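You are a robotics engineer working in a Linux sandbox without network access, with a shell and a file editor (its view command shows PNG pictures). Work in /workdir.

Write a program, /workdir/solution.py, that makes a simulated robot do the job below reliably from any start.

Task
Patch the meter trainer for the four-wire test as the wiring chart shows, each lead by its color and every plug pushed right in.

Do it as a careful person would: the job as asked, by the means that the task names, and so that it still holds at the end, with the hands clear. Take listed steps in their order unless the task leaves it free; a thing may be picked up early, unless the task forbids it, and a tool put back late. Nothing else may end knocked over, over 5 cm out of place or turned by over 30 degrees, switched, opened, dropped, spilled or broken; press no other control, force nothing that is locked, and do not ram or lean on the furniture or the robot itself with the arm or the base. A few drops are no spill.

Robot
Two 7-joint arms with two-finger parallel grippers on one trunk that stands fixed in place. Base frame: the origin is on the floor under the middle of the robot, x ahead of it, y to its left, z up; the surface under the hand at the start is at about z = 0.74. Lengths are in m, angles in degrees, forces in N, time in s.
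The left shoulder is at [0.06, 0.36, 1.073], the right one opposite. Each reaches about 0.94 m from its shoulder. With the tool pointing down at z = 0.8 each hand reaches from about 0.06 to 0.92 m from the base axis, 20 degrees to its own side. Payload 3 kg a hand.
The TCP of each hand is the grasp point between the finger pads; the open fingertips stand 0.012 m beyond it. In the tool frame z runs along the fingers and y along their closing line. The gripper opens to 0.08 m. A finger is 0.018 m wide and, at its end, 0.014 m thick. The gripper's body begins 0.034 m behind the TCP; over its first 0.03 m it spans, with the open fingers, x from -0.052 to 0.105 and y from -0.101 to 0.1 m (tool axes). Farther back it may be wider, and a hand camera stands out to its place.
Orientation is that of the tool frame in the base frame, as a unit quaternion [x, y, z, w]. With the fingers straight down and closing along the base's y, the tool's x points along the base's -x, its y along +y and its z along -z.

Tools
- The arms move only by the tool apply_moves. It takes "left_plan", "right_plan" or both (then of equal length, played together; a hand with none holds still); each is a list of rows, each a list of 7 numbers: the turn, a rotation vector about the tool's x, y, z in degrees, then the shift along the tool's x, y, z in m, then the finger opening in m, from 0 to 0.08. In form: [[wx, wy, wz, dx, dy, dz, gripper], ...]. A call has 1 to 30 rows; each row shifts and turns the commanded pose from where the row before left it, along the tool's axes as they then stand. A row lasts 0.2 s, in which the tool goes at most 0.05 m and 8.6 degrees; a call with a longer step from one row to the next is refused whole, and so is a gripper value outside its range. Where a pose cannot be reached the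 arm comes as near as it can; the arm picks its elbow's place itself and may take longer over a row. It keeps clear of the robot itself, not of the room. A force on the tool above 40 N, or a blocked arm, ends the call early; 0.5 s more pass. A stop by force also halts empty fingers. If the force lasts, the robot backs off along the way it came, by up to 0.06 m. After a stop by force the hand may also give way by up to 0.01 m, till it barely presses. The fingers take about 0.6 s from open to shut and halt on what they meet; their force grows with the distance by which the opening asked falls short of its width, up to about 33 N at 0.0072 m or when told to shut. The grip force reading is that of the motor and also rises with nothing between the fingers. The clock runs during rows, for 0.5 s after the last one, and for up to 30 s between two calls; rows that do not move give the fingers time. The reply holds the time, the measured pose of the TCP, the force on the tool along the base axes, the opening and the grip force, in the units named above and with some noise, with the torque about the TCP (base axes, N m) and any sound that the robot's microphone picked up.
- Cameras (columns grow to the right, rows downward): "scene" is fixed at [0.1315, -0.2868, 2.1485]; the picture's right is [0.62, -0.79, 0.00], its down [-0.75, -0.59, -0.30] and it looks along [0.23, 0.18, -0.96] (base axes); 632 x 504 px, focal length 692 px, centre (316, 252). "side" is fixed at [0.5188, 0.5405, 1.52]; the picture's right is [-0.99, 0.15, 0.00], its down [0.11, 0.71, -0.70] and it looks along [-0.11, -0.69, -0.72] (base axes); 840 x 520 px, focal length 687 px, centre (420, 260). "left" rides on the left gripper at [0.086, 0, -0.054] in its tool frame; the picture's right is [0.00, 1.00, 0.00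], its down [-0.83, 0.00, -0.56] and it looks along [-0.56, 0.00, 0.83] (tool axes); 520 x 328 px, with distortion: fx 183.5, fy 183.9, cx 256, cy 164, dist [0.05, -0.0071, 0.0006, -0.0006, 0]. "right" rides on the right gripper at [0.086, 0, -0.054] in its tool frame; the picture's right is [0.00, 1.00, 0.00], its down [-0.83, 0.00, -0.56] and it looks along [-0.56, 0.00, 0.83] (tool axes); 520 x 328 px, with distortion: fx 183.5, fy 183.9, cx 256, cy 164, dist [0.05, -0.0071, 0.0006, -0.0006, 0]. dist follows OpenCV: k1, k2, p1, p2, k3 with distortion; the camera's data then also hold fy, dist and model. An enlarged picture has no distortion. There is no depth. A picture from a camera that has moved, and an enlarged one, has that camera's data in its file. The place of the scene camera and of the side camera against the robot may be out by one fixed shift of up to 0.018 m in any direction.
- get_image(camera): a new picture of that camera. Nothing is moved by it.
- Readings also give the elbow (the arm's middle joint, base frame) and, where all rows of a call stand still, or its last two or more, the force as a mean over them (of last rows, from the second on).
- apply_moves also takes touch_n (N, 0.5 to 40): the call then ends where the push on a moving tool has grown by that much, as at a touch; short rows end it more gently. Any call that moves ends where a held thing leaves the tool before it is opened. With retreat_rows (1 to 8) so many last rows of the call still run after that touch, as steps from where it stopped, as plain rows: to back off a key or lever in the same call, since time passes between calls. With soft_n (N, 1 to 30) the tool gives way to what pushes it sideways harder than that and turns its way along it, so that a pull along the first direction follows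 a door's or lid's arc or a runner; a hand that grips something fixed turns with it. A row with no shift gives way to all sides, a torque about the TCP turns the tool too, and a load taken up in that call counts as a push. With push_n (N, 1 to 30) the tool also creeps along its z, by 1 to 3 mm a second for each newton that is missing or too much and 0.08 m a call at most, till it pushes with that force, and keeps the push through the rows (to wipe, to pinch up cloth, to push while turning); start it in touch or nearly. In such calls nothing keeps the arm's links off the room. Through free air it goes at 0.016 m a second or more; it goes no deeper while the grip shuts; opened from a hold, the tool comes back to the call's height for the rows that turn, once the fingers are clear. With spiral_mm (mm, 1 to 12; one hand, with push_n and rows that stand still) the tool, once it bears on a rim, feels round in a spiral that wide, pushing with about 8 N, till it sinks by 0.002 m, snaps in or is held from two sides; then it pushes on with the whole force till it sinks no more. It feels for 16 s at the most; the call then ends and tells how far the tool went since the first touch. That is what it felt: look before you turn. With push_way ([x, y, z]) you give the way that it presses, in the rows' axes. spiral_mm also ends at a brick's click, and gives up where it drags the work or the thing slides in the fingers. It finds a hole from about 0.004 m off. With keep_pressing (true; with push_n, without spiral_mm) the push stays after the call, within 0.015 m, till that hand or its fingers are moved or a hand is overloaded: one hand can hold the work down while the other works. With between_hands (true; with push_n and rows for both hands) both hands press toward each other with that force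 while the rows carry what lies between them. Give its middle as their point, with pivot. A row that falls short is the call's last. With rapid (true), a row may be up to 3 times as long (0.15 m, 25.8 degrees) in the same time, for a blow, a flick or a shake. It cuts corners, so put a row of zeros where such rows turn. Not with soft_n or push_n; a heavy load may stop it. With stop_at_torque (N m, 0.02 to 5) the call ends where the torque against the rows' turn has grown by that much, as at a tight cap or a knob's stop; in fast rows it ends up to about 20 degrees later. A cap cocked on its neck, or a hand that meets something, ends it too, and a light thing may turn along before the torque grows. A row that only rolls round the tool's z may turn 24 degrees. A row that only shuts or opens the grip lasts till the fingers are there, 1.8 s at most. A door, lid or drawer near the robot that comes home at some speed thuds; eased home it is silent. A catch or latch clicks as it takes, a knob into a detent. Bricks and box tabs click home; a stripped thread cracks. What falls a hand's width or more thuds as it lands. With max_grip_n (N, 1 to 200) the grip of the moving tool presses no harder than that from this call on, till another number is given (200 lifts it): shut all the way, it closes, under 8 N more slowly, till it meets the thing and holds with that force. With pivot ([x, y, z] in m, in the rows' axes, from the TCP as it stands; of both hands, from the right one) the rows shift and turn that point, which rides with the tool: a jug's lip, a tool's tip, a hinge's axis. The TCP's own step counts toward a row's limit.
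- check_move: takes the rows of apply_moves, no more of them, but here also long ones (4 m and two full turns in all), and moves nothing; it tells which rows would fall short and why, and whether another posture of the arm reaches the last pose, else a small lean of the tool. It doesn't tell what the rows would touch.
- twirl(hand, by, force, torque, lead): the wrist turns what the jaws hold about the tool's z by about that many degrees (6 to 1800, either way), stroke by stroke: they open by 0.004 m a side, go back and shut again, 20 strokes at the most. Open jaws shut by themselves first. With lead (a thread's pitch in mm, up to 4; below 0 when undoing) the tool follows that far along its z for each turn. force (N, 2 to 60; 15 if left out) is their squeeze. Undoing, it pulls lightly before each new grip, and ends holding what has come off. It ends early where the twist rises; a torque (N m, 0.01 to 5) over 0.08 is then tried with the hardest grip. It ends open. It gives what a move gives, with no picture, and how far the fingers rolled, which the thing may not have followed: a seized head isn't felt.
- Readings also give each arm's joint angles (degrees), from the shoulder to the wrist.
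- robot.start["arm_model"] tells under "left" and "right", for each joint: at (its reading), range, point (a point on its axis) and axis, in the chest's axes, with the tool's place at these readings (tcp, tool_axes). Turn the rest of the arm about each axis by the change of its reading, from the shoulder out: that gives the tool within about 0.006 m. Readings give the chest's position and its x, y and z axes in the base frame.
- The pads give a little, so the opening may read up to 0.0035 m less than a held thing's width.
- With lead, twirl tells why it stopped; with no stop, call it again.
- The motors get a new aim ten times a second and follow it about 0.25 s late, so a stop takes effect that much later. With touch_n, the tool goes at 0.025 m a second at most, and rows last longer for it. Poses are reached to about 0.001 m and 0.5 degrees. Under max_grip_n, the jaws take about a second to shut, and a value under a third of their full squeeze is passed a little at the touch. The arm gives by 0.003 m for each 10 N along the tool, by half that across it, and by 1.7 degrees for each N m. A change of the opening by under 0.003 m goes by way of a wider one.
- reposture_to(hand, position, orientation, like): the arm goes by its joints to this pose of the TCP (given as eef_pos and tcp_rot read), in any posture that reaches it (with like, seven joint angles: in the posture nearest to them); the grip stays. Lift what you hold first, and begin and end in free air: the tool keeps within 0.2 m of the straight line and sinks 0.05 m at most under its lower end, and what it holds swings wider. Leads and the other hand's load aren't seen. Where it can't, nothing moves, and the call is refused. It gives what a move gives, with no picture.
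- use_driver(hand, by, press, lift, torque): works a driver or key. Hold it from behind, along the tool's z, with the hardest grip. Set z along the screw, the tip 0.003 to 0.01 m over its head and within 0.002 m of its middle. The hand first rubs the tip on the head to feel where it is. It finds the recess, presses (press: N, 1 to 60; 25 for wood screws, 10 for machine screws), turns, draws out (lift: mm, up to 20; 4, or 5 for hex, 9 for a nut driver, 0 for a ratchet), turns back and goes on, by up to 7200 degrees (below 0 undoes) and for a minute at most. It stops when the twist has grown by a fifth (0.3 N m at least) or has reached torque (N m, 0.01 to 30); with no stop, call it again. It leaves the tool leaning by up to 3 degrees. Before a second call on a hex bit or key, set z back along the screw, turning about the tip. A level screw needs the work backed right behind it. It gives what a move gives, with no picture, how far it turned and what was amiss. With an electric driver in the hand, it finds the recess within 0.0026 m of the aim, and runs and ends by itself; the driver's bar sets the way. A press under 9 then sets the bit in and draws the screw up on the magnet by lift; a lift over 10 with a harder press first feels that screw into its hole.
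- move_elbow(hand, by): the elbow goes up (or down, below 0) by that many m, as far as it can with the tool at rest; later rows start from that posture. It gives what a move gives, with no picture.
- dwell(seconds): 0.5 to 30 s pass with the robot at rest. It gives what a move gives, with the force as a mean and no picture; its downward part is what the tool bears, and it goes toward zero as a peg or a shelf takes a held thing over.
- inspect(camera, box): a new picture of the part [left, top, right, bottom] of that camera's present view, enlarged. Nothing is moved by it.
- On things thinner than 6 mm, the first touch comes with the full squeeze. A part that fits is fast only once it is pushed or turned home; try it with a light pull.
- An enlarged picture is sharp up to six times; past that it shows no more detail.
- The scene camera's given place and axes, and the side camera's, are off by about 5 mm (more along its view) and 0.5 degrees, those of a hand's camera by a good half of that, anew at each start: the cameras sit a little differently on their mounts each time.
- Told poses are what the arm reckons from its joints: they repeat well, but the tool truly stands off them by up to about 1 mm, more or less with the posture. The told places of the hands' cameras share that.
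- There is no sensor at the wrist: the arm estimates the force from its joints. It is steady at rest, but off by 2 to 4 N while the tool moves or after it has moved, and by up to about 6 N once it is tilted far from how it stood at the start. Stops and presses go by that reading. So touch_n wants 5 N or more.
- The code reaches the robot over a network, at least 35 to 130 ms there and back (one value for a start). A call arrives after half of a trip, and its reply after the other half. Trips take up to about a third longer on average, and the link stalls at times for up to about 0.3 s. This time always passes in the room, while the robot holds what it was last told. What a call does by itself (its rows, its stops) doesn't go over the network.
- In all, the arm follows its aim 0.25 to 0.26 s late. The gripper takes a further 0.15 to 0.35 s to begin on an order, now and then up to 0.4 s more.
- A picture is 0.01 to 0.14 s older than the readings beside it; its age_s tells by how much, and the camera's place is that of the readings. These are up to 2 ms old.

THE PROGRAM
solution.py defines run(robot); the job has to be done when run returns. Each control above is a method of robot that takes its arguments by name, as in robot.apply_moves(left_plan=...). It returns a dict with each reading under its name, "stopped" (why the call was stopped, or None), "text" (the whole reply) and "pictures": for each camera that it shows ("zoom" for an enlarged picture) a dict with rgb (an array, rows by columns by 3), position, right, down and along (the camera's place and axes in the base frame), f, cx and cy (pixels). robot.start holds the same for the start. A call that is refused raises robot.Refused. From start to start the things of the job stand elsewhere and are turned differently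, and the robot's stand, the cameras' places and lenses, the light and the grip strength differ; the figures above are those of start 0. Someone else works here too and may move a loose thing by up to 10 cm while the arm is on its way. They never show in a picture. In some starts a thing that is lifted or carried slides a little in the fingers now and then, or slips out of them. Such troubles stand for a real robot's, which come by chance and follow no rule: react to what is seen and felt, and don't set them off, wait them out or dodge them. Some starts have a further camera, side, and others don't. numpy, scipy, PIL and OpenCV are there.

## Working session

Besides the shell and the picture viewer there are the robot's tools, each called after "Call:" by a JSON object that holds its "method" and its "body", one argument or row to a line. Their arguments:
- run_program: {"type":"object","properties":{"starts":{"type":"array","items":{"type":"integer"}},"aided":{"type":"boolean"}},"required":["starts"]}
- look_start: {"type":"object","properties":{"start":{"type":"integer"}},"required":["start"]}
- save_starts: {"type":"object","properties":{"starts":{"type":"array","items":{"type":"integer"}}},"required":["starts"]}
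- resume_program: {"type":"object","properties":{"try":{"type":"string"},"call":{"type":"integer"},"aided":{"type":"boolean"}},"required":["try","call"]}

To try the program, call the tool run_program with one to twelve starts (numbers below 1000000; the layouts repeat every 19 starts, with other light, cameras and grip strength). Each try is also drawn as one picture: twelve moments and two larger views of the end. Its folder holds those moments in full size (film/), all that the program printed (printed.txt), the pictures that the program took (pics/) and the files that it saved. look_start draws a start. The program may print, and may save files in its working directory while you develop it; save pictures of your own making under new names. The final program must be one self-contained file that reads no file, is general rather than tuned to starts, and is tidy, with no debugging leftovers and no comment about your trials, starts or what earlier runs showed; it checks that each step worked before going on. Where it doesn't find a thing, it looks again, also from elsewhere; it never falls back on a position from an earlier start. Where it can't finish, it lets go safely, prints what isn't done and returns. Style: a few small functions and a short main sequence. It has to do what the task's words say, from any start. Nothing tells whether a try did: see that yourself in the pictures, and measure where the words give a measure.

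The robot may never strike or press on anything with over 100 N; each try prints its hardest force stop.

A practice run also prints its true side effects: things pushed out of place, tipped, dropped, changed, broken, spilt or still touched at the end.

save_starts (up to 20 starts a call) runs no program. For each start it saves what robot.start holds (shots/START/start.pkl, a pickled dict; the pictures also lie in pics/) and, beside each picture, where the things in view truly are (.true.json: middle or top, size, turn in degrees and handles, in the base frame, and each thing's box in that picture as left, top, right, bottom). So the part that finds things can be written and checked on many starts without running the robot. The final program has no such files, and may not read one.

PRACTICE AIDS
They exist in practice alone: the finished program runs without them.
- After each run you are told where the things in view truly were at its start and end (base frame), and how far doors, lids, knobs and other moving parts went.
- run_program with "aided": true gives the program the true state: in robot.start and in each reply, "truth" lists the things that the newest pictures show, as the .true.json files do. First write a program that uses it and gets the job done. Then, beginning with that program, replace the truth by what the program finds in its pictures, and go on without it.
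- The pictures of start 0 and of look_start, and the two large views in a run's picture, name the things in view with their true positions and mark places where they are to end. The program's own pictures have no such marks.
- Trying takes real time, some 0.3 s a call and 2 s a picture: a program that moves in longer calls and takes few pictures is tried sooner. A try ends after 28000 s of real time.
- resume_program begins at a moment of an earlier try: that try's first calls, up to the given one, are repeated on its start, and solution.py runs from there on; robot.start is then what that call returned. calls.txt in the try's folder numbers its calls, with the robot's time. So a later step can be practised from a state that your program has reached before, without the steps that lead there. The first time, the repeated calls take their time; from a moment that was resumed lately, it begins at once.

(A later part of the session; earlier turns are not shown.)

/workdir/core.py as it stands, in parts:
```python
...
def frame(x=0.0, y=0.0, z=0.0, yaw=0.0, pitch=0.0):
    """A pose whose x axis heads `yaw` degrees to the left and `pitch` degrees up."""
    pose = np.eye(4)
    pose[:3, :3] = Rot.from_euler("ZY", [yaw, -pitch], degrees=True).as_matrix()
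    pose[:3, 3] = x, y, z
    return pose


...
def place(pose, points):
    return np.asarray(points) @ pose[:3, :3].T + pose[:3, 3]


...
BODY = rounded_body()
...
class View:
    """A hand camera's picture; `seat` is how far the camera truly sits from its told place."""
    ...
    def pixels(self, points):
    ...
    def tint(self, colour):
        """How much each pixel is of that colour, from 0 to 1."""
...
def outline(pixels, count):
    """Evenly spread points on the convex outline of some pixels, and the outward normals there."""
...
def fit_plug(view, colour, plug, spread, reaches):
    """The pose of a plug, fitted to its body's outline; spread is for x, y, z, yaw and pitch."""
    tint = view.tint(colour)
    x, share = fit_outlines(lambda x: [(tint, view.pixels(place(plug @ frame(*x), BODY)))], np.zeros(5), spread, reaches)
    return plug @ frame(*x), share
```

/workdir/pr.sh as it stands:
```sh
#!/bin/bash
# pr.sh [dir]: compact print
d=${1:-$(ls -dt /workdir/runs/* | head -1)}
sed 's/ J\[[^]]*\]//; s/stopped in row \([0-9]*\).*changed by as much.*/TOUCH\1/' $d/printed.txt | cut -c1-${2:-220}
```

Call:
{"method": "run_program", "body": {
  "starts": [0],
  "aided": true
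}}

```text
start 0: the program ran to its end; ended at 100 s after 72 calls; force stops 0; side effects: mt green patch b is still touched; picture: runs/009_start0/film.png
truly, at the start (base frame, m): black patch lead middle [0.296, -0.057, 0.742]; black banana plug middle [0.411, -0.001, 0.746], turned -78.0 degrees; black banana plug middle [0.424, -0.06, 0.746], turned -78.0 degrees; red patch lead middle [0.319, -0.266, 0.744]; red banana plug middle [0.432, -0.222, 0.746], turned -86.0 degrees; red banana plug middle [0.45, -0.276, 0.746], turned -81.0 degrees; yellow patch lead middle [0.32, 0.078, 0.742]; yellow banana plug middle [0.436, 0.131, 0.746], turned -79.0 degrees; yellow banana plug middle [0.447, 0.072, 0.746], turned -79.0 degrees; blue patch lead middle [0.422, -0.488, 0.742]; blue banana plug middle [0.519, -0.405, 0.746], turned -63.0 degrees; blue banana plug middle [0.546, -0.459, 0.746], turned -63.0 degrees; green patch lead middle [0.369, -0.176, 0.744]; green banana plug middle [0.479, -0.108, 0.746], turned -70.0 degrees; green banana plug middle [0.495, -0.165, 0.746], turned -77.0 degrees; wiring chart middle [0.85, -0.182, 0.921], turned -103.0 degrees
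truly, at the end (base frame, m): black patch lead middle [0.296, -0.057, 0.742]; black banana plug middle [0.411, -0.001, 0.746], turned -78.0 degrees; black banana plug middle [0.424, -0.06, 0.746], turned -78.0 degrees; red patch lead middle [0.32, -0.266, 0.743]; red banana plug middle [0.436, -0.223, 0.746], turned -85.0 degrees; red banana plug middle [0.45, -0.276, 0.746], turned -81.0 degrees; yellow patch lead middle [0.32, 0.078, 0.742]; yellow banana plug middle [0.436, 0.131, 0.746], turned -79.0 degrees; yellow banana plug middle [0.447, 0.072, 0.746], turned -79.0 degrees; blue patch lead middle [0.422, -0.488, 0.742]; blue banana plug middle [0.519, -0.405, 0.746], turned -63.0 degrees; blue banana plug middle [0.546, -0.459, 0.746], turned -63.0 degrees; green patch lead middle [0.397, -0.223, 0.749]; green banana plug middle [0.479, -0.108, 0.746], turned -60.0 degrees; green banana plug middle [0.538, -0.258, 0.777], turned -90.0 degrees; wiring chart middle [0.85, -0.182, 0.921], turned -103.0 degrees
, -128, 38, 102] {'touch_n': 12} stopped in row 8 (right hand): the force on the tool changed by as much as was asked; the commanded pose now lies on the row's line, as far along as the tool got
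depth 12 13.2
   #58 apply r [0.545, -0.2593, 0.7891] F[-8.4, 6.9, 1.3] w0.0113 J[-59, 50, 60, 139, -126, 37, 101] {'touch_n': 20} heard: snap
depth 20 14.7
true ([0.551, -0.259, 0.779], 0.0, 91)
   #60 apply r [0.5311, -0.2636, 0.7881] F[0.7, -0.2, -2.0] w0.0113 J[-61, 49, 61, 141, -127, 38, 103]  heard: pop
--- 0 2
   #61 apply r [0.525, -0.2594, 0.7909] F[0.2, -0.4, -1.7] w0.0113 J[-61, 48, 61, 142, -128, 38, 103]  
   #62 apply r [0.5334, -0.2587, 0.7902] F[-1.0, -1.6, -3.3] w0.0113 J[-60, 49, 61, 141, -127, 38, 102] {'touch_n': 6} stopped in row 7 (right hand): the force on the tool changed by as much as was asked; the commanded pose now lies on the row's line, as far along as the tool got
depth 6 3.1
   #63 apply r [0.5345, -0.259, 0.7902] F[-0.7, -3.1, -4.2] w0.0113 J[-60, 49, 61, 141, -126, 38, 102] {'touch_n': 12} stopped in row 4 (right hand): the force on the tool changed by as much as was asked; the commanded pose now lies on the row's line, as far along as the tool got
depth 12 4.2
   #64 apply r [0.5463, -0.2592, 0.79] F[-9.0, -4.4, -8.1] w0.0113 J[-59, 49, 60, 139, -125, 38, 101] {'touch_n': 20} heard: snap
depth 20 16.0
true ([0.552, -0.259, 0.78], 0.0, 90)
   #66 apply r [0.5314, -0.2587, 0.792] F[0.1, 0.6, -1.4] w0.0113 J[-60, 48, 61, 141, -128, 38, 103]  heard: pop
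--- 0 -2
   #67 apply r [0.5288, -0.2582, 0.7884] F[0.4, 0.1, -1.4] w0.0113 J[-60, 49, 61, 142, -129, 38, 104]  
   #68 apply r [0.5333, -0.2587, 0.7887] F[-0.7, -0.8, -0.7] w0.0113 J[-60, 49, 61, 141, -128, 38, 103] {'touch_n': 6} stopped in row 5 (right hand): the force on the tool changed by as much as was asked; the commanded pose now lies on the row's line, as far along as the tool got
depth 6 3.1
   #69 apply r [0.5335, -0.2587, 0.7888] F[-1.1, -0.5, -1.1] w0.0113 J[-60, 49, 61, 141, -128, 38, 103] {'touch_n': 12} stopped in row 4 (right hand): the force on the tool changed by as much as was asked; the commanded pose now lies on the row's line, as far along as the tool got
depth 12 3.3
   #70 apply r [0.546, -0.2591, 0.7893] F[-14.1, -5.6, 5.2] w0.0113 J[-59, 49, 60, 139, -127, 38, 102] {'touch_n': 20} heard: snap
depth 20 15.8
true ([0.552, -0.259, 0.779], 0.0, 91)
   #72 apply r [0.5323, -0.2583, 0.7869] F[0.2, -0.5, -0.9] w0.0113 J[-60, 49, 60, 141, -128, 38, 103]  heard: pop
```

```bash
cd /workdir; ./pr.sh | tail -n +11 | awk '/^--- /{n++} n<2 || !/#/' | paste -sd'\n' | head -70
```

```text
   #10 apply r [0.5277, -0.1659, 0.8801] F[-0.4, -1.5, 0.4] w0.026  
(0.4953 -0.1656 0.7452 y10.4 p-0.0) 0.5416666666666666 ([0.495, -0.165, 0.746], 13.0, 90)
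   #12 apply r [0.4896, -0.1669, 0.7648] F[0.0, -0.8, -1.6] w0.026  
   #13 apply r [0.489, -0.1662, 0.7551] F[1.4, 0.0, -1.7] w0.026 {'touch_n': 5} TOUCH5
   #14 apply r [0.4892, -0.1663, 0.7561] F[0.2, -0.3, -1.6] w0.026  
   #15 apply r [0.4892, -0.1662, 0.7561] F[0.3, 0.0, -1.7] w0.0113  
   #16 apply r [0.489, -0.1666, 0.8057] F[0.4, -0.7, -1.5] w0.0113  
   #17 apply r [0.5132, -0.2581, 0.7726] F[0.8, -0.7, -1.6] w0.0113  
held (0.5215 -0.2580 0.7619 y0.3 p-0.9) 0.8125 ([0.519, -0.258, 0.763], 0.0, 90)
panel (0.5655 0.1226 0.7793 y0.1 p0.0) 0.6666666666666666
jack (0.5660 -0.2589 0.7793 y0.1 p0.0)
hold (0.0026 -0.0001 0.0001 y-0.0 p-1.0)
--- 0 0
   #19 apply r [0.5252, -0.2594, 0.7883] F[1.0, -0.7, -2.6] w0.0113  
   #20 apply r [0.535, -0.2592, 0.7894] F[0.9, -1.2, 0.6] w0.0113 {'touch_n': 6} TOUCH7
depth 6 4.8
   #21 apply r [0.5436, -0.2588, 0.7896] F[2.6, -0.2, -1.3] w0.0113 {'touch_n': 12} TOUCH8
depth 12 13.4
   #22 apply r [0.5463, -0.259, 0.7895] F[-7.8, -1.5, 3.4] w0.0113 {'touch_n': 20} heard: snap
depth 20 16.1
true ([0.552, -0.259, 0.78], 0.0, 91)
   #24 apply r [0.5307, -0.2591, 0.7869] F[0.4, 0.8, -1.7] w0.0113  heard: pop
--- 1 0
depth 6 2.6
depth 12 3.2
depth 20 15.9
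true ([0.552, -0.259, 0.779], -1.0, 91)
--- -1 0
depth 6 4.4
depth 12 14.3
depth 20 14.7
true ([0.551, -0.259, 0.779], 0.0, 92)
--- 0 1
depth 6 3.3
depth 12 16.0
depth 20 16.0
true ([0.552, -0.259, 0.78], 0.0, 91)
--- 0 -1
depth 6 3.0
depth 12 15.9
depth 20 16.0
true ([0.552, -0.259, 0.779], 0.0, 91)
--- 2 0
depth 6 2.3
depth 12 2.4
depth 20 2.5
true ([0.538, -0.256, 0.778], 0.0, 91)
--- -2 0
depth 6 4.3
depth 12 13.2
depth 20 14.7
true ([0.551, -0.259, 0.779], 0.0, 91)
--- 0 2
depth 6 3.1
depth 12 4.2
depth 20 16.0
true ([0.552, -0.259, 0.78], 0.0, 90)
--- 0 -2
depth 6 3.1
depth 12 3.3
depth 20 15.8
true ([0.552, -0.259, 0.779], 0.0, 91)
```

```bash
cd /workdir; cat > tmp/t2.py <<'EOF'
import sys,time; sys.path.insert(0,'.')
from core import *
import pickle
L=pickle.load(open('runs/009_start0/log.pkl','rb'))
seat=np.array([4.73e-03,1.17e-03,4.13e-03,0,0,-3.6e-03])
ims=[]
for n,k,pic,tr in L:
    if n in (11,18):
        v=View(pic,seat)
        true=frame(0.495,-0.165,0.746,13) if n==11 else frame(0.519,-0.258,0.7628,0)
        p,q=fit_plug(v,'green',true,[.005,.005,.001,10,2] if n==11 else [.003, .0005, .003, 1, 4],(12,5,3)); print(p[:3,3],q,pic['f'])
        c=v.pixels(p[:3,3][None])[0].astype(int)
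        for img in (v.rgb[:,:,::-1].astype(np.uint8),cv2.cvtColor((v.tint('green')*255).astype(np.uint8),cv2.COLOR_GRAY2BGR)):
            S=4 if n==11 else 6; h=320//S
            im=cv2.getRectSubPix(img,(2*h,2*h),(c[0]-.5,c[1]-.5)); im=cv2.resize(im,(640,640),interpolation=cv2.INTER_CUBIC); S=640/(2*h)
            for T,col in ((p,(0,255,255)),(true,(255,0,255))):
                for u in outline(v.pixels(place(T,BODY)),80)[0]: cv2.circle(im,tuple(np.round((u-c+h+.5)*S).astype(int)),1,col,-1)
            ims.append(cv2.resize(im[::-1,::-1],(480,480)))
cv2.imwrite('tmp/a.png',np.hstack(ims))
EOF
python3 tmp/t2.py
```

```text
[ 0.49528498 -0.16560312  0.74500909] 0.7916666666666666 610.3
[ 0.52128396 -0.25799197  0.76194858] 0.7916666666666666 396.3
```

View /workdir/tmp/a.png

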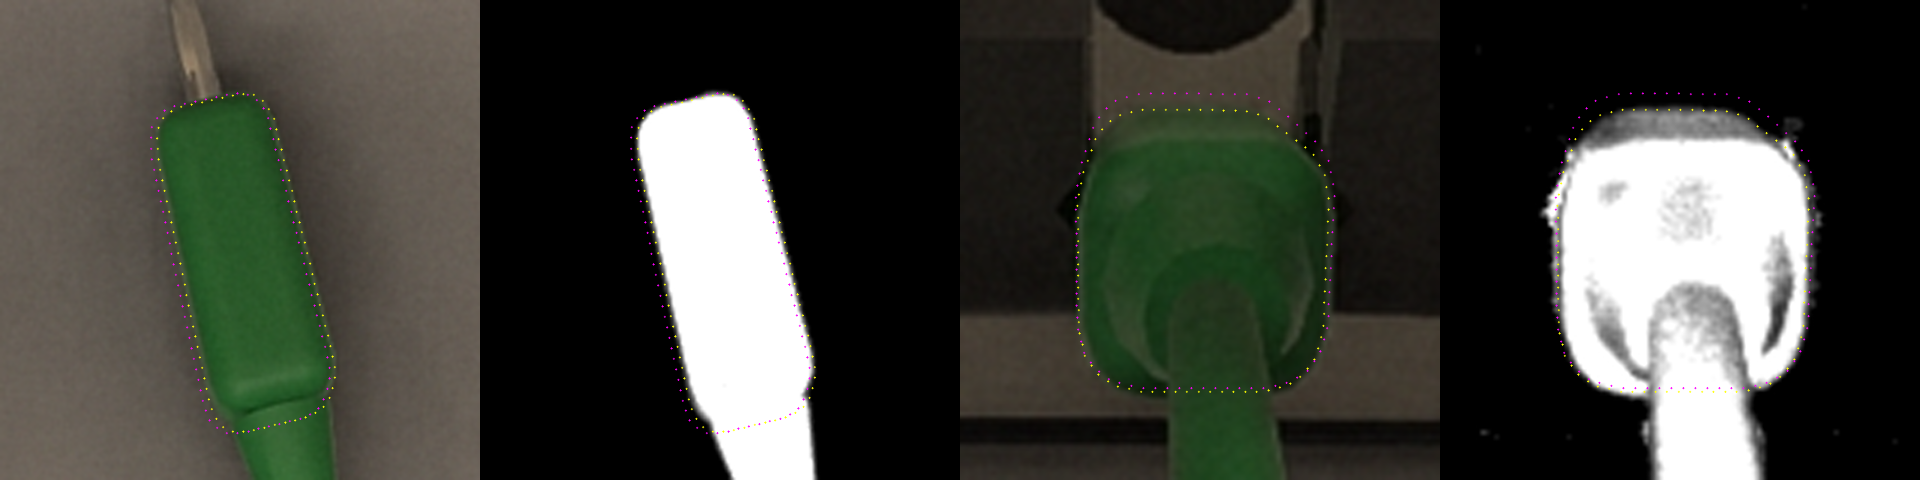

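```bash
cd /workdir; ls; cat core.py; echo ------; cat rig.py; echo ------; cat dbg.py; echo -----; cat pr.sh
```

```text
core.py
dbg.py
lib0.py
mont.py
pics
pr.sh
rig.py
runs
shots
solution.py
start0
tmp
vis.py
"""Patch the meter trainer for the four-wire test, plug by plug, guided by the hand cameras."""
import itertools

import cv2
import numpy as np
from scipy.optimize import least_squares
from scipy.spatial.transform import Rotation as Rot

# The panel's jacks from left to right: distance from the first one, and the ring's colour.
JACKS = {
    "SUPPLY GND": (0.0, "green"), "SUPPLY -": (0.0430, "black"), "SUPPLY +": (0.0853, "red"),
    "AMMETER A": (0.1427, "red"), "AMMETER COM": (0.1858, "black"),
    "RESISTOR I+": (0.2491, "red"), "RESISTOR I-": (0.2934, "black"),
    "RESISTOR S+": (0.3375, "red"), "RESISTOR S-": (0.3815, "black"),
    "VOLTMETER V": (0.4440, "red"), "VOLTMETER COM": (0.4870, "black"),
}
CHART = {
    "black": ("SUPPLY -", "RESISTOR I-"),
    "red": ("SUPPLY +", "AMMETER A"),
    "yellow": ("AMMETER COM", "RESISTOR I+"),
    "blue": ("RESISTOR S+", "VOLTMETER V"),
    "green": ("RESISTOR S-", "VOLTMETER COM"),
}
HANDS = {"left": 1, "right": -1}
TABLE_Z, JACK_HEIGHT, RING_RADIUS = 0.74, 0.040, 0.0095
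PLUG_HALF, PLUG_FRONT, PLUG_REAR, PIN_TIP = 0.006, 0.013, -0.017, 0.027
TILT = 30
SEAT_SPREAD = np.array([0.003, 0.003, 0.005, 1e-4, 1e-4, 0.005])


# ---------------------------------------------------------------- geometry

def frame(x=0.0, y=0.0, z=0.0, yaw=0.0, pitch=0.0):
    """A pose whose x axis heads `yaw` degrees to the left and `pitch` degrees up."""
    pose = np.eye(4)
    pose[:3, :3] = Rot.from_euler("ZY", [yaw, -pitch], degrees=True).as_matrix()
    pose[:3, 3] = x, y, z
    return pose


def tool(x=0.0, y=0.0, z=0.0, tilt=0.0):
    """A tool pose with the fingers down and `tilt` degrees forward, and the camera behind them."""
    return frame(x, y, z, pitch=tilt) @ np.diag([-1.0, 1, -1, 1])


def place(pose, points):
    return np.asarray(points) @ pose[:3, :3].T + pose[:3, 3]


def heading(pose):
    return np.degrees(np.arctan2(pose[1, 0], pose[0, 0]))


def box(xs, ys, zs):
    return np.array(list(itertools.product(xs, ys, zs)))


def ring(radius, count=32):
    a = np.linspace(0, 2 * np.pi, count, endpoint=False)
    return radius * np.stack([0 * a, np.cos(a), np.sin(a)], 1)


def rounded_body(r=0.003):
    corners = box((PLUG_REAR + r, PLUG_FRONT - r), (r - PLUG_HALF, PLUG_HALF - r), (r - PLUG_HALF, PLUG_HALF - r))
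    ways = box(*[(0, 1, 2)] * 3)[1:]
    ways = ways / np.linalg.norm(ways, axis=1, keepdims=True)
    return np.vstack([c + r * ways * np.sign(c) for c in corners])


BODY = rounded_body()
PAD = np.array([(-8.4, 0, -5.7), (-8.4, 7.8, -5.7), (9, 0, -5.7), (9, 9, -5.7), (9, 0, 9), (9, 8.7, 9), (8.3, 0, 10.8),
                (8.3, 7.5, 10.8), (6.5, 0, 11.5), (6.5, 7.5, 11.5), (-8.4, 0, 9), (-5.9, 0, 11.5)]) / 1000


# ---------------------------------------------------------------- pictures

class View:
    """A hand camera's picture; `seat` is how far the camera truly sits from its told place."""

    def __init__(self, pic, seat=np.zeros(6)):
        self.pic, self.rgb = pic, pic["rgb"].astype(np.float32)
        self.told = np.eye(4)
        self.told[:3] = np.column_stack([pic[k] for k in ("right", "down", "along", "position")])
        self.reseat(seat)

    def reseat(self, seat):
        self.at = place(self.told, seat[:3])
        self.axes = self.told[:3, :3] @ Rot.from_rotvec(seat[3:]).as_matrix()
        return self

    def pixels(self, points):
        pic, c = self.pic, (points - self.at) @ self.axes
        x, y = np.moveaxis(c[..., :2] / np.maximum(c[..., 2:], 1e-3), -1, 0)
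        k1, k2, p1, p2 = pic.get("dist", np.zeros(4))[:4]
        r = np.minimum(x * x + y * y, 4.0)
        k = 1 + k1 * r + k2 * r * r
        u = x * k + 2 * p1 * x * y + p2 * (r + 2 * x * x)
        v = y * k + 2 * p2 * x * y + p1 * (r + 2 * y * y)
        return np.stack([pic["cx"] + pic["f"] * u, pic["cy"] + pic.get("fy", pic["f"]) * v], -1) - 0.5

    def tint(self, colour):
        """How much each pixel is of that colour, from 0 to 1."""
        r, g, b = np.moveaxis(self.rgb + 6, -1, 0)
        top = self.rgb.max(2) + 6
        ratio, low, high = {
            "red": lambda: (r / np.maximum(g, b), 1.45, 2.2),
            "yellow": lambda: (np.minimum(r, g) / b, 1.4, 2.4),
            "green": lambda: (g / np.maximum(r, b), 1.0, 1.6),
            "blue": lambda: (b / np.maximum(r, g), 1.0, 1.4),
            "black": lambda: (-np.maximum(top, 2.5 * (top - self.rgb.min(2))) / np.percentile(top, 65), -0.8, -0.42),
        }[colour]()
        return np.clip((ratio - low) / (high - low), 0, 1).astype(np.float32)


def sample(image, pixels):
    """The image at a 2-d array of pixels; NaN outside of it."""
    return cv2.remap(image, np.clip(pixels, -9, 9999).astype(np.float32), None, cv2.INTER_LINEAR,
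                     borderValue=(np.nan,) * 3)


def outline(pixels, count):
    """Evenly spread points on the convex outline of some pixels, and the outward normals there."""
    hull = cv2.convexHull(pixels.astype(np.float32))[:, 0].astype(float)
    side = np.roll(hull, -1, 0) - hull
    length = np.linalg.norm(side, axis=1)
    ends = np.cumsum(length)
    s = (np.arange(count) + 0.5) / count * ends[-1]
    i = np.searchsorted(ends, s)
    way = side[i] / length[i, None]
    return hull[i] + way * (s - ends[i] + length[i])[:, None], way[:, ::-1] * [1, -1]


def edges(tint, pixels, reach, count):
    """Where the tint drops near the outline of the pixels: outward normals, and distances along them."""
    on, normal = outline(pixels, count)
    steps = np.arange(-reach - 2, reach + 2.1, 0.5)
    line = on[:, None] + steps[:, None] * normal[:, None]
    profile = sum(sample(tint, line + k * normal[:, None, ::-1] * [1, -1]) for k in (-1, 0, 1)) / 3
    drop = np.nan_to_num(profile[:, :-6] - profile[:, 6:])
    best = 1 + np.argmax((drop * (1 - 0.5 * (steps[3:-3] / (reach + 1)) ** 2))[:, 1:-1], 1)
    window = np.take_along_axis(drop, np.clip(best[:, None] + np.arange(-3, 4), 0, drop.shape[1] - 1), 1)
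    weight = np.maximum(window - 0.5 * window[:, 3:4], 0) + 1e-9
    offset = steps[best + 3] + 0.5 * weight @ np.arange(-3, 4) / weight.sum(1)
    clear = window[:, 3] > 0.2
    return normal[clear], (np.sum(on * normal, 1) + offset)[clear]


def fit_outlines(parts, guess, spread, reaches, count=48):
    """Fit x so that the convex parts(x), pairs of a tint and pixels, lie on the edges of their tints.

    Returns x and the share of the outlines that lies on an edge.
    """
    x = guess = np.array(guess, float)
    spread = np.array(spread, float)

    def misses(x):
        return np.concatenate([(pixels @ normal.T).max(0) - far for (_, pixels), (normal, far) in zip(parts(x), found)])

    def residuals(x):
        miss = misses(x)
        return np.r_[miss / (1 + (miss / max(0.8, reach / 4)) ** 2) ** 0.4, (x - guess) / spread]

    for reach in reaches:
        found = [edges(tint, pixels, reach, count) for tint, pixels in parts(x)]
        x = least_squares(residuals, x, x_scale=spread, max_nfev=20).x
    return x, np.sum(np.abs(misses(x)) < 1.3) / (count * len(found))


def plan_view(views, colour, grid):
    """The tint at each point of a grid, as a mean over the views that show it."""
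    seen = np.array([sample(view.tint(colour), view.pixels(grid)) for view in views])
    return np.nansum(seen, 0) / np.maximum(np.isfinite(seen).sum(0), 1)


def grid_of(pose, xs, ys, cell):
    x, y = np.meshgrid(np.arange(*xs, cell), np.arange(*ys, cell), indexing="ij")
    return place(pose, np.stack([x, y, 0 * x], -1))


def match(pattern, yaws, cell):
    """For each cell, the best score of a turned pattern of (map, x, y, weight) and the yaw that gives it."""
    best, best_yaw = -np.inf, 0
    for yaw in yaws:
        shifts = np.rint(place(frame(yaw=yaw), [(x, y, 0) for _, x, y, _ in pattern])[:, :2] / cell).astype(int)
        score = sum(weight * np.roll(plan, -shift, (0, 1)) for (plan, _, _, weight), shift in zip(pattern, shifts))
        best, best_yaw = np.maximum(best, score), np.where(score > best, yaw, best_yaw)
    return best, best_yaw


def seat_camera(pic, mount, opening):
    """How far the camera sits from its told place, from where it shows the two finger pads."""
    view = View(pic)
    dark = view.tint("black")
    pads = [place(view.told @ mount, (PAD + [0, opening / 2, 0]) * [1, side, 1]) for side in (1, -1)]

    def parts(seat):
        return [(dark, view.reseat(seat).pixels(pad)) for pad in pads]

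    guesses = [(0, y, z, 0, 0, 0) for y in (-0.003, 0.003) for z in (-0.004, 0.004)]
    return max((fit_outlines(parts, g, SEAT_SPREAD, (20, 10, 5, 3)) for g in guesses), key=lambda fit: fit[1])


def spot_panel(views, cell=0.0025):
    """The rough pose of the panel: its origin at the first jack, x into it. Also how well the rings match."""
    grid = grid_of(frame(z=TABLE_Z + JACK_HEIGHT), (0.3, 1.1), (-0.9, 0.9), cell)
    plans = {c: cv2.blur(plan_view(views, c, grid), (3, 3)) for c in ("red", "black", "green")}
    pattern = [(plans[c], 0, -s + dy, w / len(JACKS)) for s, c in JACKS.values()
               for dy, w in ((0, 1), (0.02, -0.5), (-0.02, -0.5))]
    score, yaws = match(pattern, np.arange(-40, 40.1, 1), cell)
    best = np.unravel_index(score.argmax(), score.shape)
    return frame(*grid[best], yaws[best]), score[best]


def fit_panel(views, panel, spread, reaches):
    """The pose of the panel, fitted to the rings that the views show."""
    rings = []
    for view in views:
        tints = {c: view.tint(c) for c in ("red", "black", "green")}
        for s, colour in JACKS.values():
            points = ring(RING_RADIUS) - [0, s, 0]
            if np.isfinite(sample(tints[colour], view.pixels(place(panel, points))[None])).mean() > 0.4:
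                rings.append((view, tints[colour], points))
    if not rings:
        return panel, 0.0
    middle = np.mean([points.mean(0) for _, _, points in rings], 0)

    def pose(x):
        return panel @ frame(*middle) @ frame(*x) @ frame(*-middle)

    def parts(x):
        moved = pose(x)
        return [(tint, view.pixels(place(moved, points))) for view, tint, points in rings]

    x, share = fit_outlines(parts, np.zeros(4), spread, reaches, 24)
    return pose(x), share


def spot_plugs(view, colour, panel, xs, ys, cell=0.0015):
    """Rough poses of what looks like a loose plug of that colour in a patch of the table, the best first."""
    level = panel @ frame(z=PLUG_HALF + 0.002 - JACK_HEIGHT)
    grid = grid_of(level, xs, ys, cell)
    plan = plan_view([view], colour, grid)
    body = [(x, y, 1 / 18) for x in np.linspace(-0.014, 0.010, 6) for y in (-0.0036, 0, 0.0036)]
    flanks = [(x, y, -1 / 12) for x in np.linspace(-0.014, 0.010, 6) for y in (-0.011, 0.011)]
    ends = [(-0.023, 0, 0.12), (-0.033, 0, 0.06), (0.020, 0, -0.2), (0.024, 0, -0.1)]
    ends += [(-0.028, y, -0.15) for y in (-0.007, 0.007)]
    score, yaws = match([(plan, *p) for p in body + flanks + ends], range(-180, 180, 10), cell)
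    found = []
    while score.max() > 0.45 and len(found) < 4:
        best = np.unravel_index(score.argmax(), score.shape)
        found.append((score[best], frame(*grid[best] - [0, 0, 0.002], heading(panel) + yaws[best])))
        for along in (-0.01, 0, 0.01):
            score[np.linalg.norm(grid - place(found[-1][1], (along, 0, 0)), axis=2) < 0.012] = 0
    return found


def fit_plug(view, colour, plug, spread, reaches):
    """The pose of a plug, fitted to its body's outline; spread is for x, y, z, yaw and pitch."""
    tint = view.tint(colour)
    x, share = fit_outlines(lambda x: [(tint, view.pixels(place(plug @ frame(*x), BODY)))], np.zeros(5), spread, reaches)
    return plug @ frame(*x), share
------


# ---------------------------------------------------------------- the arms

class Arm:
    """One arm with its gripper and camera."""

    def __init__(self, robot, hand):
        self.robot, self.hand, self.side = robot, hand, HANDS[hand]
        self.reading = robot.start
        self.aim, self.opening = self.pose(), self.read("width")
        self.mount = np.linalg.inv(View(robot.start["pictures"][hand]).told) @ self.aim
        self.seat = np.zeros(6)

    def read(self, name):
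        return self.reading[f"{self.hand}_{name}"]

    def pose(self):
        pose = frame(*self.read("eef_pos"))
        pose[:3, :3] = Rot.from_quat(self.read("tcp_rot")).as_matrix()
        return pose

    def rows(self, goals, step):
        """Rows that lead in straight lines through the goals."""
        rows, start = [], self.aim
        for goal in goals:
            turn = Rot.from_matrix(start[:3, :3].T @ goal[:3, :3]).as_rotvec(degrees=True)
            shift = start[:3, :3].T @ (goal[:3, 3] - start[:3, 3])
            count = int(max(np.linalg.norm(shift) / step, np.linalg.norm(turn) / (200 * step))) + 1
            for i in range(count):
                along = Rot.from_rotvec(-turn * i / count, degrees=True).apply(shift / count)
                rows.append([*map(float, turn / count), *map(float, along), self.opening])
            start = goal
        return rows

    def play(self, rows, **options):
        self.reading = self.robot.apply_moves(**{self.hand + "_plan": rows}, **options)
        if self.reading["stopped"] or "push_n" in options:
            self.aim = self.pose()
        return not self.reading["stopped"]

    def move(self, *goals, step=0.04, **options):
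        """Go through the goals; tells whether the last one was reached."""
        rows = self.rows(goals, step)
        self.aim = goals[-1]
        if not all(self.play(rows[i:i + 30], **options) for i in range(0, len(rows), 30)):
            return False
        off = np.linalg.inv(self.aim) @ self.pose()
        if np.linalg.norm(off[:3, 3]) < 0.004 and Rot.from_matrix(off[:3, :3]).magnitude() < np.radians(2):
            return True
        self.aim = self.pose()
        return False

    def grip(self, opening, **options):
        self.opening = opening
        return self.play([[0, 0, 0, 0, 0, 0, opening]] * 4, **options)

    def look(self, points=None):
        """A new view, enlarged to take in just the points if some are given."""
        if points is None:
            return View(self.robot.get_image(camera=self.hand)["pictures"][self.hand], self.seat)
        view = View(self.robot.start["pictures"][self.hand])
        view.told = self.pose() @ np.linalg.inv(self.mount)
        size = view.rgb.shape[1::-1]
        pixels = view.reseat(self.seat).pixels(points)
        low = np.clip(pixels.min(0), 0, np.subtract(size, 40))
        high = np.clip(pixels.max(0), low + 40, size)
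        reply = self.robot.inspect(camera=self.hand, box=[int(v) for v in (*low, *high)])
        return View(reply["pictures"]["zoom"], self.seat)

    def calibrate(self):
        view = self.look(place(self.pose(), box((-0.016, 0.016), (-0.06, 0.06), (-0.012, 0.018))))
        self.seat, share = seat_camera(view.pic, self.mount, self.read("width"))
        return share
------


# ---- debugging aids (not part of the final program)
import pickle as _pk, time as _time
LOG = []
def fmt(T):
    p = np.degrees(np.arcsin(np.clip(T[2, 0], -1, 1)))
    return "(%.4f %.4f %.4f y%.1f p%.1f)" % (*T[:3, 3], heading(T), p)
class Spy:
    def __init__(self, robot):
        self._r = robot; self.start = robot.start; self.Refused = robot.Refused; self.truth = []; self.n = 0
    def __getattr__(self, name):
        f = getattr(self._r, name)
        def call(**k):
            r = f(**k); self.n += 1
            if r.get("truth"):
                t = r["truth"]; self.truth = t["things"] if isinstance(t, dict) else t
            if name in ("get_image", "inspect"):
                LOG.append((self.n, k, next(iter(r["pictures"].values())), r.get("truth")))
            elif name == "check_move":
                print("   #%d check: %s" % (self.n, r["text"][:300].replace("\n", " | ")))
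            else:
                h = k.get("hand") or ("left" if "left_plan" in k else "right")
                extra = [l for l in r["text"].split("\n") if not l.startswith(("left", "right", "chest", "time"))]
                opts = {a: b for a, b in k.items() if "plan" not in a and a != "push_way"}
                print("   #%d %s %s %s F%s w%s J%s %s %s" % (self.n, name[:5], h[0], r[h + "_eef_pos"], r[h + "_contact_force"], r[h + "_width"],
                      np.round(r[h + "_joint angles"]).astype(int).tolist(), opts or "", " | ".join(extra)[:260]))
            return r
        return call
    def true_plug(self, colour, near):
        T = [t for t in self.truth if t["name"] == colour + " banana plug"]
        if not T: return None
        t = min(T, key=lambda t: np.linalg.norm(np.array(t["centre"]) - near))
        return t["centre"], t["yaw"] + 90, t["tilt"]
def save_log():
    _pk.dump(LOG, open("log.pkl", "wb"))
-----
#!/bin/bash
# pr.sh [dir]: compact print
d=${1:-$(ls -dt /workdir/runs/* | head -1)}
sed 's/ J\[[^]]*\]//; s/stopped in row \([0-9]*\).*changed by as much.*/TOUCH\1/' $d/printed.txt | cut -c1-${2:-220}
```

```bash
cd /workdir; diff <(cat core.py rig.py dbg.py) solution.py; ls runs; nproc; free -g
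```

```text
371a372,412
> GRIP = tool(-0.006, 0, 0.010, TILT)
> def up(pose, dz): return frame(z=dz) @ pose
> def run(robot):
>     robot = Spy(robot)
>     arms = {h: Arm(robot, h) for h in HANDS}
>     views = []
>     for a in arms.values():
>         a.move(tool(0.40, 0.22 * a.side, 0.97, 25)); print('calib', a.calibrate(), a.seat); views.append(a.look())
>     panel, sc = spot_panel(views); panel, q = fit_panel(views, panel, [.01, .01, .005, 2], (3, 2)); print(fmt(panel), sc, q)
>     arms['left'].move(tool(0.4, 0.5, 1.0))
>     a = arms['right']
>     a.move(panel @ tool(-0.125, -0.3, 0.15, -10)); v = a.look()
>     found = spot_plugs(v, 'green', panel, (-0.35, 0.0), (-0.8, 0.3)); print([(round(s,2), fmt(p)) for s, p in found])
>     plug = found[1][1]
>     a.opening = 0.026
>     a.move(frame(*plug[:3, 3], heading(panel)) @ tool(0.035, 0, 0.135))
>     v = a.look(place(plug, box((-0.04, 0.04), (-0.04, 0.04), (0,))))
>     plug, q = fit_plug(v, 'green', plug, [.005, .005, .001, 10, 2], (20, 8, 3)); print(fmt(plug), q, robot.true_plug('green', plug[:3,3]))
>     plug = frame(*plug[:2,3], panel[2,3]-JACK_HEIGHT+PLUG_HALF, heading(plug))
>     g = plug @ GRIP
>     a.move(up(g, 0.11), up(g, 0.01)); a.move(up(g, -0.004), step=0.003, touch_n=5)
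>     a.move(up(a.pose(), 0.001)); a.grip(0.0); a.move(up(a.aim, 0.05), step=0.02)
>     jack = panel @ frame(0, -JACKS['RESISTOR S-'][0])
>     pre = jack @ frame(-PIN_TIP - 0.02, 0, -0.016) @ GRIP
>     a.move(up(pre, 0.05), pre, step=0.02)
>     v = a.look(place(jack, box((0,), (-0.08, 0.08), (-0.05, 0.02))))
>     tcp = v.told @ a.mount
>     held, q = fit_plug(v, 'green', tcp @ np.linalg.inv(GRIP), [.003, .0005, .003, 1, 4], (12, 5, 3)); print('held', fmt(held), q, robot.true_plug('green', held[:3,3]))
>     near, q = fit_panel([v], panel, [.002, .002, .002, 0.3], (8, 4, 2)); print('panel', fmt(near), q)
>     jack = near @ frame(0, -JACKS['RESISTOR S-'][0]); print('jack', fmt(jack))
>     hold = np.linalg.inv(held) @ tcp; print('hold', fmt(np.linalg.inv(hold @ np.linalg.inv(GRIP))))
>     for dy, dz in [(0,0),(1,0),(-1,0),(0,1),(0,-1),(2,0),(-2,0),(0,2),(0,-2)]:
>         print('---', dy, dz)
>         j = jack @ frame(0, dy/1000, dz/1000)
>         a.move(j @ frame(-PIN_TIP - 0.005) @ hold, step=0.02)
>         for n in (6, 12, 20):
>             a.move(j @ frame(-PLUG_FRONT + 0.006) @ hold, step=0.002, touch_n=n)
>             p = a.pose() @ np.linalg.inv(hold); print('depth', n, round(1000*((np.linalg.inv(jack) @ p)[0,3] + PIN_TIP),1))
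>         v = a.look(place(jack, box((0,), (-0.06, 0.06), (-0.03, 0.03)))); print('true', robot.true_plug('green', p[:3,3]))
>         a.move(a.aim @ np.linalg.inv(hold) @ frame(-0.018) @ hold, step=0.003)
>     save_log()
002_start0
003_start0
004_start0
005_start0
006_start0
007_start0
007_start1
007_start2
007_start3
007_start4
007_start5
007_start6
007_start7
007_start8
007_start9
008_start0
009_start0
2
               total        used        free      shared  buff/cache   available
Mem:               3           0           3           0           0           3
Swap:              0           0           0
```

View /workdir/start0/pics/000_scene.png

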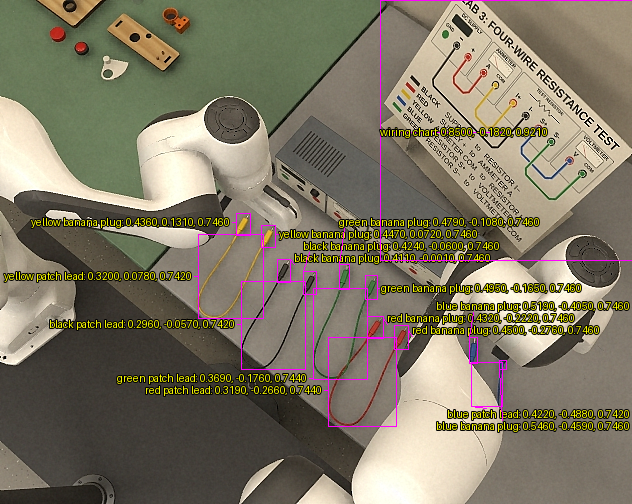

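```bash
cd /workdir; ./pr.sh runs/009_start0 | head -40; ls runs/009_start0 runs/009_start0/pics | head -60; cat mont.py
```

```text
   #1 apply l [0.4002, 0.2202, 0.9699] F[2.8, -0.1, 1.5] w0.08  
calib 0.75 [ 1.10187344e-03 -8.00139617e-04  4.01792832e-03 -4.83122465e-07
  9.46173873e-07 -7.95365647e-04]
   #4 apply r [0.3998, -0.2195, 0.9702] F[0.9, -0.4, -1.6] w0.08  
calib 0.7395833333333334 [ 4.74160148e-03  1.15891531e-03  4.13346891e-03  2.22177641e-07
  1.42295466e-07 -3.05782255e-03]
(0.5663 0.1238 0.7791 y-0.0 p0.0) 0.9822592211492134 0.8356481481481481
   #7 apply l [0.3994, 0.4999, 0.9991] F[-0.5, 2.1, -1.1] w0.08  
   #8 apply r [0.4408, -0.1759, 0.9289] F[0.6, -0.6, -0.3] w0.08  
[(np.float64(1.16), '(0.4786 -0.1076 0.7451 y20.0 p0.0)'), (np.float64(1.13), '(0.4936 -0.1661 0.7451 y10.0 p0.0)'), (np.float64(0.76), '(0.4726 -0.1721 0.7451 y-160.0 p-0.0)'), (np.float64(0.73), '(0.4576 -0.1136 0.7451
   #10 apply r [0.5277, -0.1659, 0.8801] F[-0.4, -1.5, 0.4] w0.026  
(0.4953 -0.1656 0.7452 y10.4 p-0.0) 0.5416666666666666 ([0.495, -0.165, 0.746], 13.0, 90)
   #12 apply r [0.4896, -0.1669, 0.7648] F[0.0, -0.8, -1.6] w0.026  
   #13 apply r [0.489, -0.1662, 0.7551] F[1.4, 0.0, -1.7] w0.026 {'touch_n': 5} TOUCH5
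   #14 apply r [0.4892, -0.1663, 0.7561] F[0.2, -0.3, -1.6] w0.026  
   #15 apply r [0.4892, -0.1662, 0.7561] F[0.3, 0.0, -1.7] w0.0113  
   #16 apply r [0.489, -0.1666, 0.8057] F[0.4, -0.7, -1.5] w0.0113  
   #17 apply r [0.5132, -0.2581, 0.7726] F[0.8, -0.7, -1.6] w0.0113  
held (0.5215 -0.2580 0.7619 y0.3 p-0.9) 0.8125 ([0.519, -0.258, 0.763], 0.0, 90)
panel (0.5655 0.1226 0.7793 y0.1 p0.0) 0.6666666666666666
jack (0.5660 -0.2589 0.7793 y0.1 p0.0)
hold (0.0026 -0.0001 0.0001 y-0.0 p-1.0)
--- 0 0
   #19 apply r [0.5252, -0.2594, 0.7883] F[1.0, -0.7, -2.6] w0.0113  
   #20 apply r [0.535, -0.2592, 0.7894] F[0.9, -1.2, 0.6] w0.0113 {'touch_n': 6} TOUCH7
depth 6 4.8
   #21 apply r [0.5436, -0.2588, 0.7896] F[2.6, -0.2, -1.3] w0.0113 {'touch_n': 12} TOUCH8
depth 12 13.4
   #22 apply r [0.5463, -0.259, 0.7895] F[-7.8, -1.5, 3.4] w0.0113 {'touch_n': 20} heard: snap
depth 20 16.1
true ([0.552, -0.259, 0.78], 0.0, 91)
   #24 apply r [0.5307, -0.2591, 0.7869] F[0.4, 0.8, -1.7] w0.0113  heard: pop
--- 1 0
   #25 apply r [0.5232, -0.2578, 0.7873] F[-0.3, -1.8, -1.1] w0.0113  
   #26 apply r [0.5328, -0.258, 0.7878] F[-1.5, 0.6, 0.1] w0.0113 {'touch_n': 6} TOUCH7
depth 6 2.6
   #27 apply r [0.5334, -0.2583, 0.788] F[-1.7, -0.9, 1.9] w0.0113 {'touch_n': 12} TOUCH5
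depth 12 3.2
   #28 apply r [0.5462, -0.2586, 0.7893] F[-16.2, -7.3, 2.6] w0.0113 {'touch_n': 20} heard: snap
depth 20 15.9
runs/009_start0:
calls.txt
film
film.png
log.pkl
pics
printed.txt
solution.py

runs/009_start0/pics:
000_left.json
000_left.png
000_right.json
000_right.png
000_scene.json
000_scene.png
000_side.json
000_side.png
002_zoom.json
002_zoom.png
003_left.json
003_left.png
005_zoom.json
005_zoom.png
006_right.json
006_right.png
010_right.json
010_right.png
012_zoom.json
012_zoom.png
021_zoom.json
021_zoom.png
027_zoom.json
027_zoom.png
035_zoom.json
035_zoom.png
042_zoom.json
042_zoom.png
050_zoom.json
050_zoom.png
057_zoom.json
057_zoom.png
065_zoom.json
065_zoom.png
072_zoom.json
072_zoom.png
080_zoom.json
080_zoom.png
087_zoom.json
087_zoom.png
import sys, cv2, numpy as np, os
# usage: mont.py out cols scale rot files...
out, cols, sc, rot = sys.argv[1], int(sys.argv[2]), float(sys.argv[3]), int(sys.argv[4])
ims=[]
for f in sys.argv[5:]:
    im=cv2.imread(f)
    if rot: im=im[::-1,::-1].copy()
    im=cv2.resize(im,None,fx=sc,fy=sc,interpolation=cv2.INTER_CUBIC if sc>1 else cv2.INTER_AREA)
    cv2.putText(im,os.path.basename(f)[:-4],(3,14),0,0.45,(0,255,255),1)
    ims.append(im)
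H=max(i.shape[0] for i in ims); W=max(i.shape[1] for i in ims)
ims=[cv2.copyMakeBorder(i,0,H-i.shape[0],0,W-i.shape[1],0) for i in ims]
while len(ims)%cols: ims.append(ims[0]*0)
cv2.imwrite(out,np.vstack([np.hstack(ims[k:k+cols]) for k in range(0,len(ims),cols)]))
```

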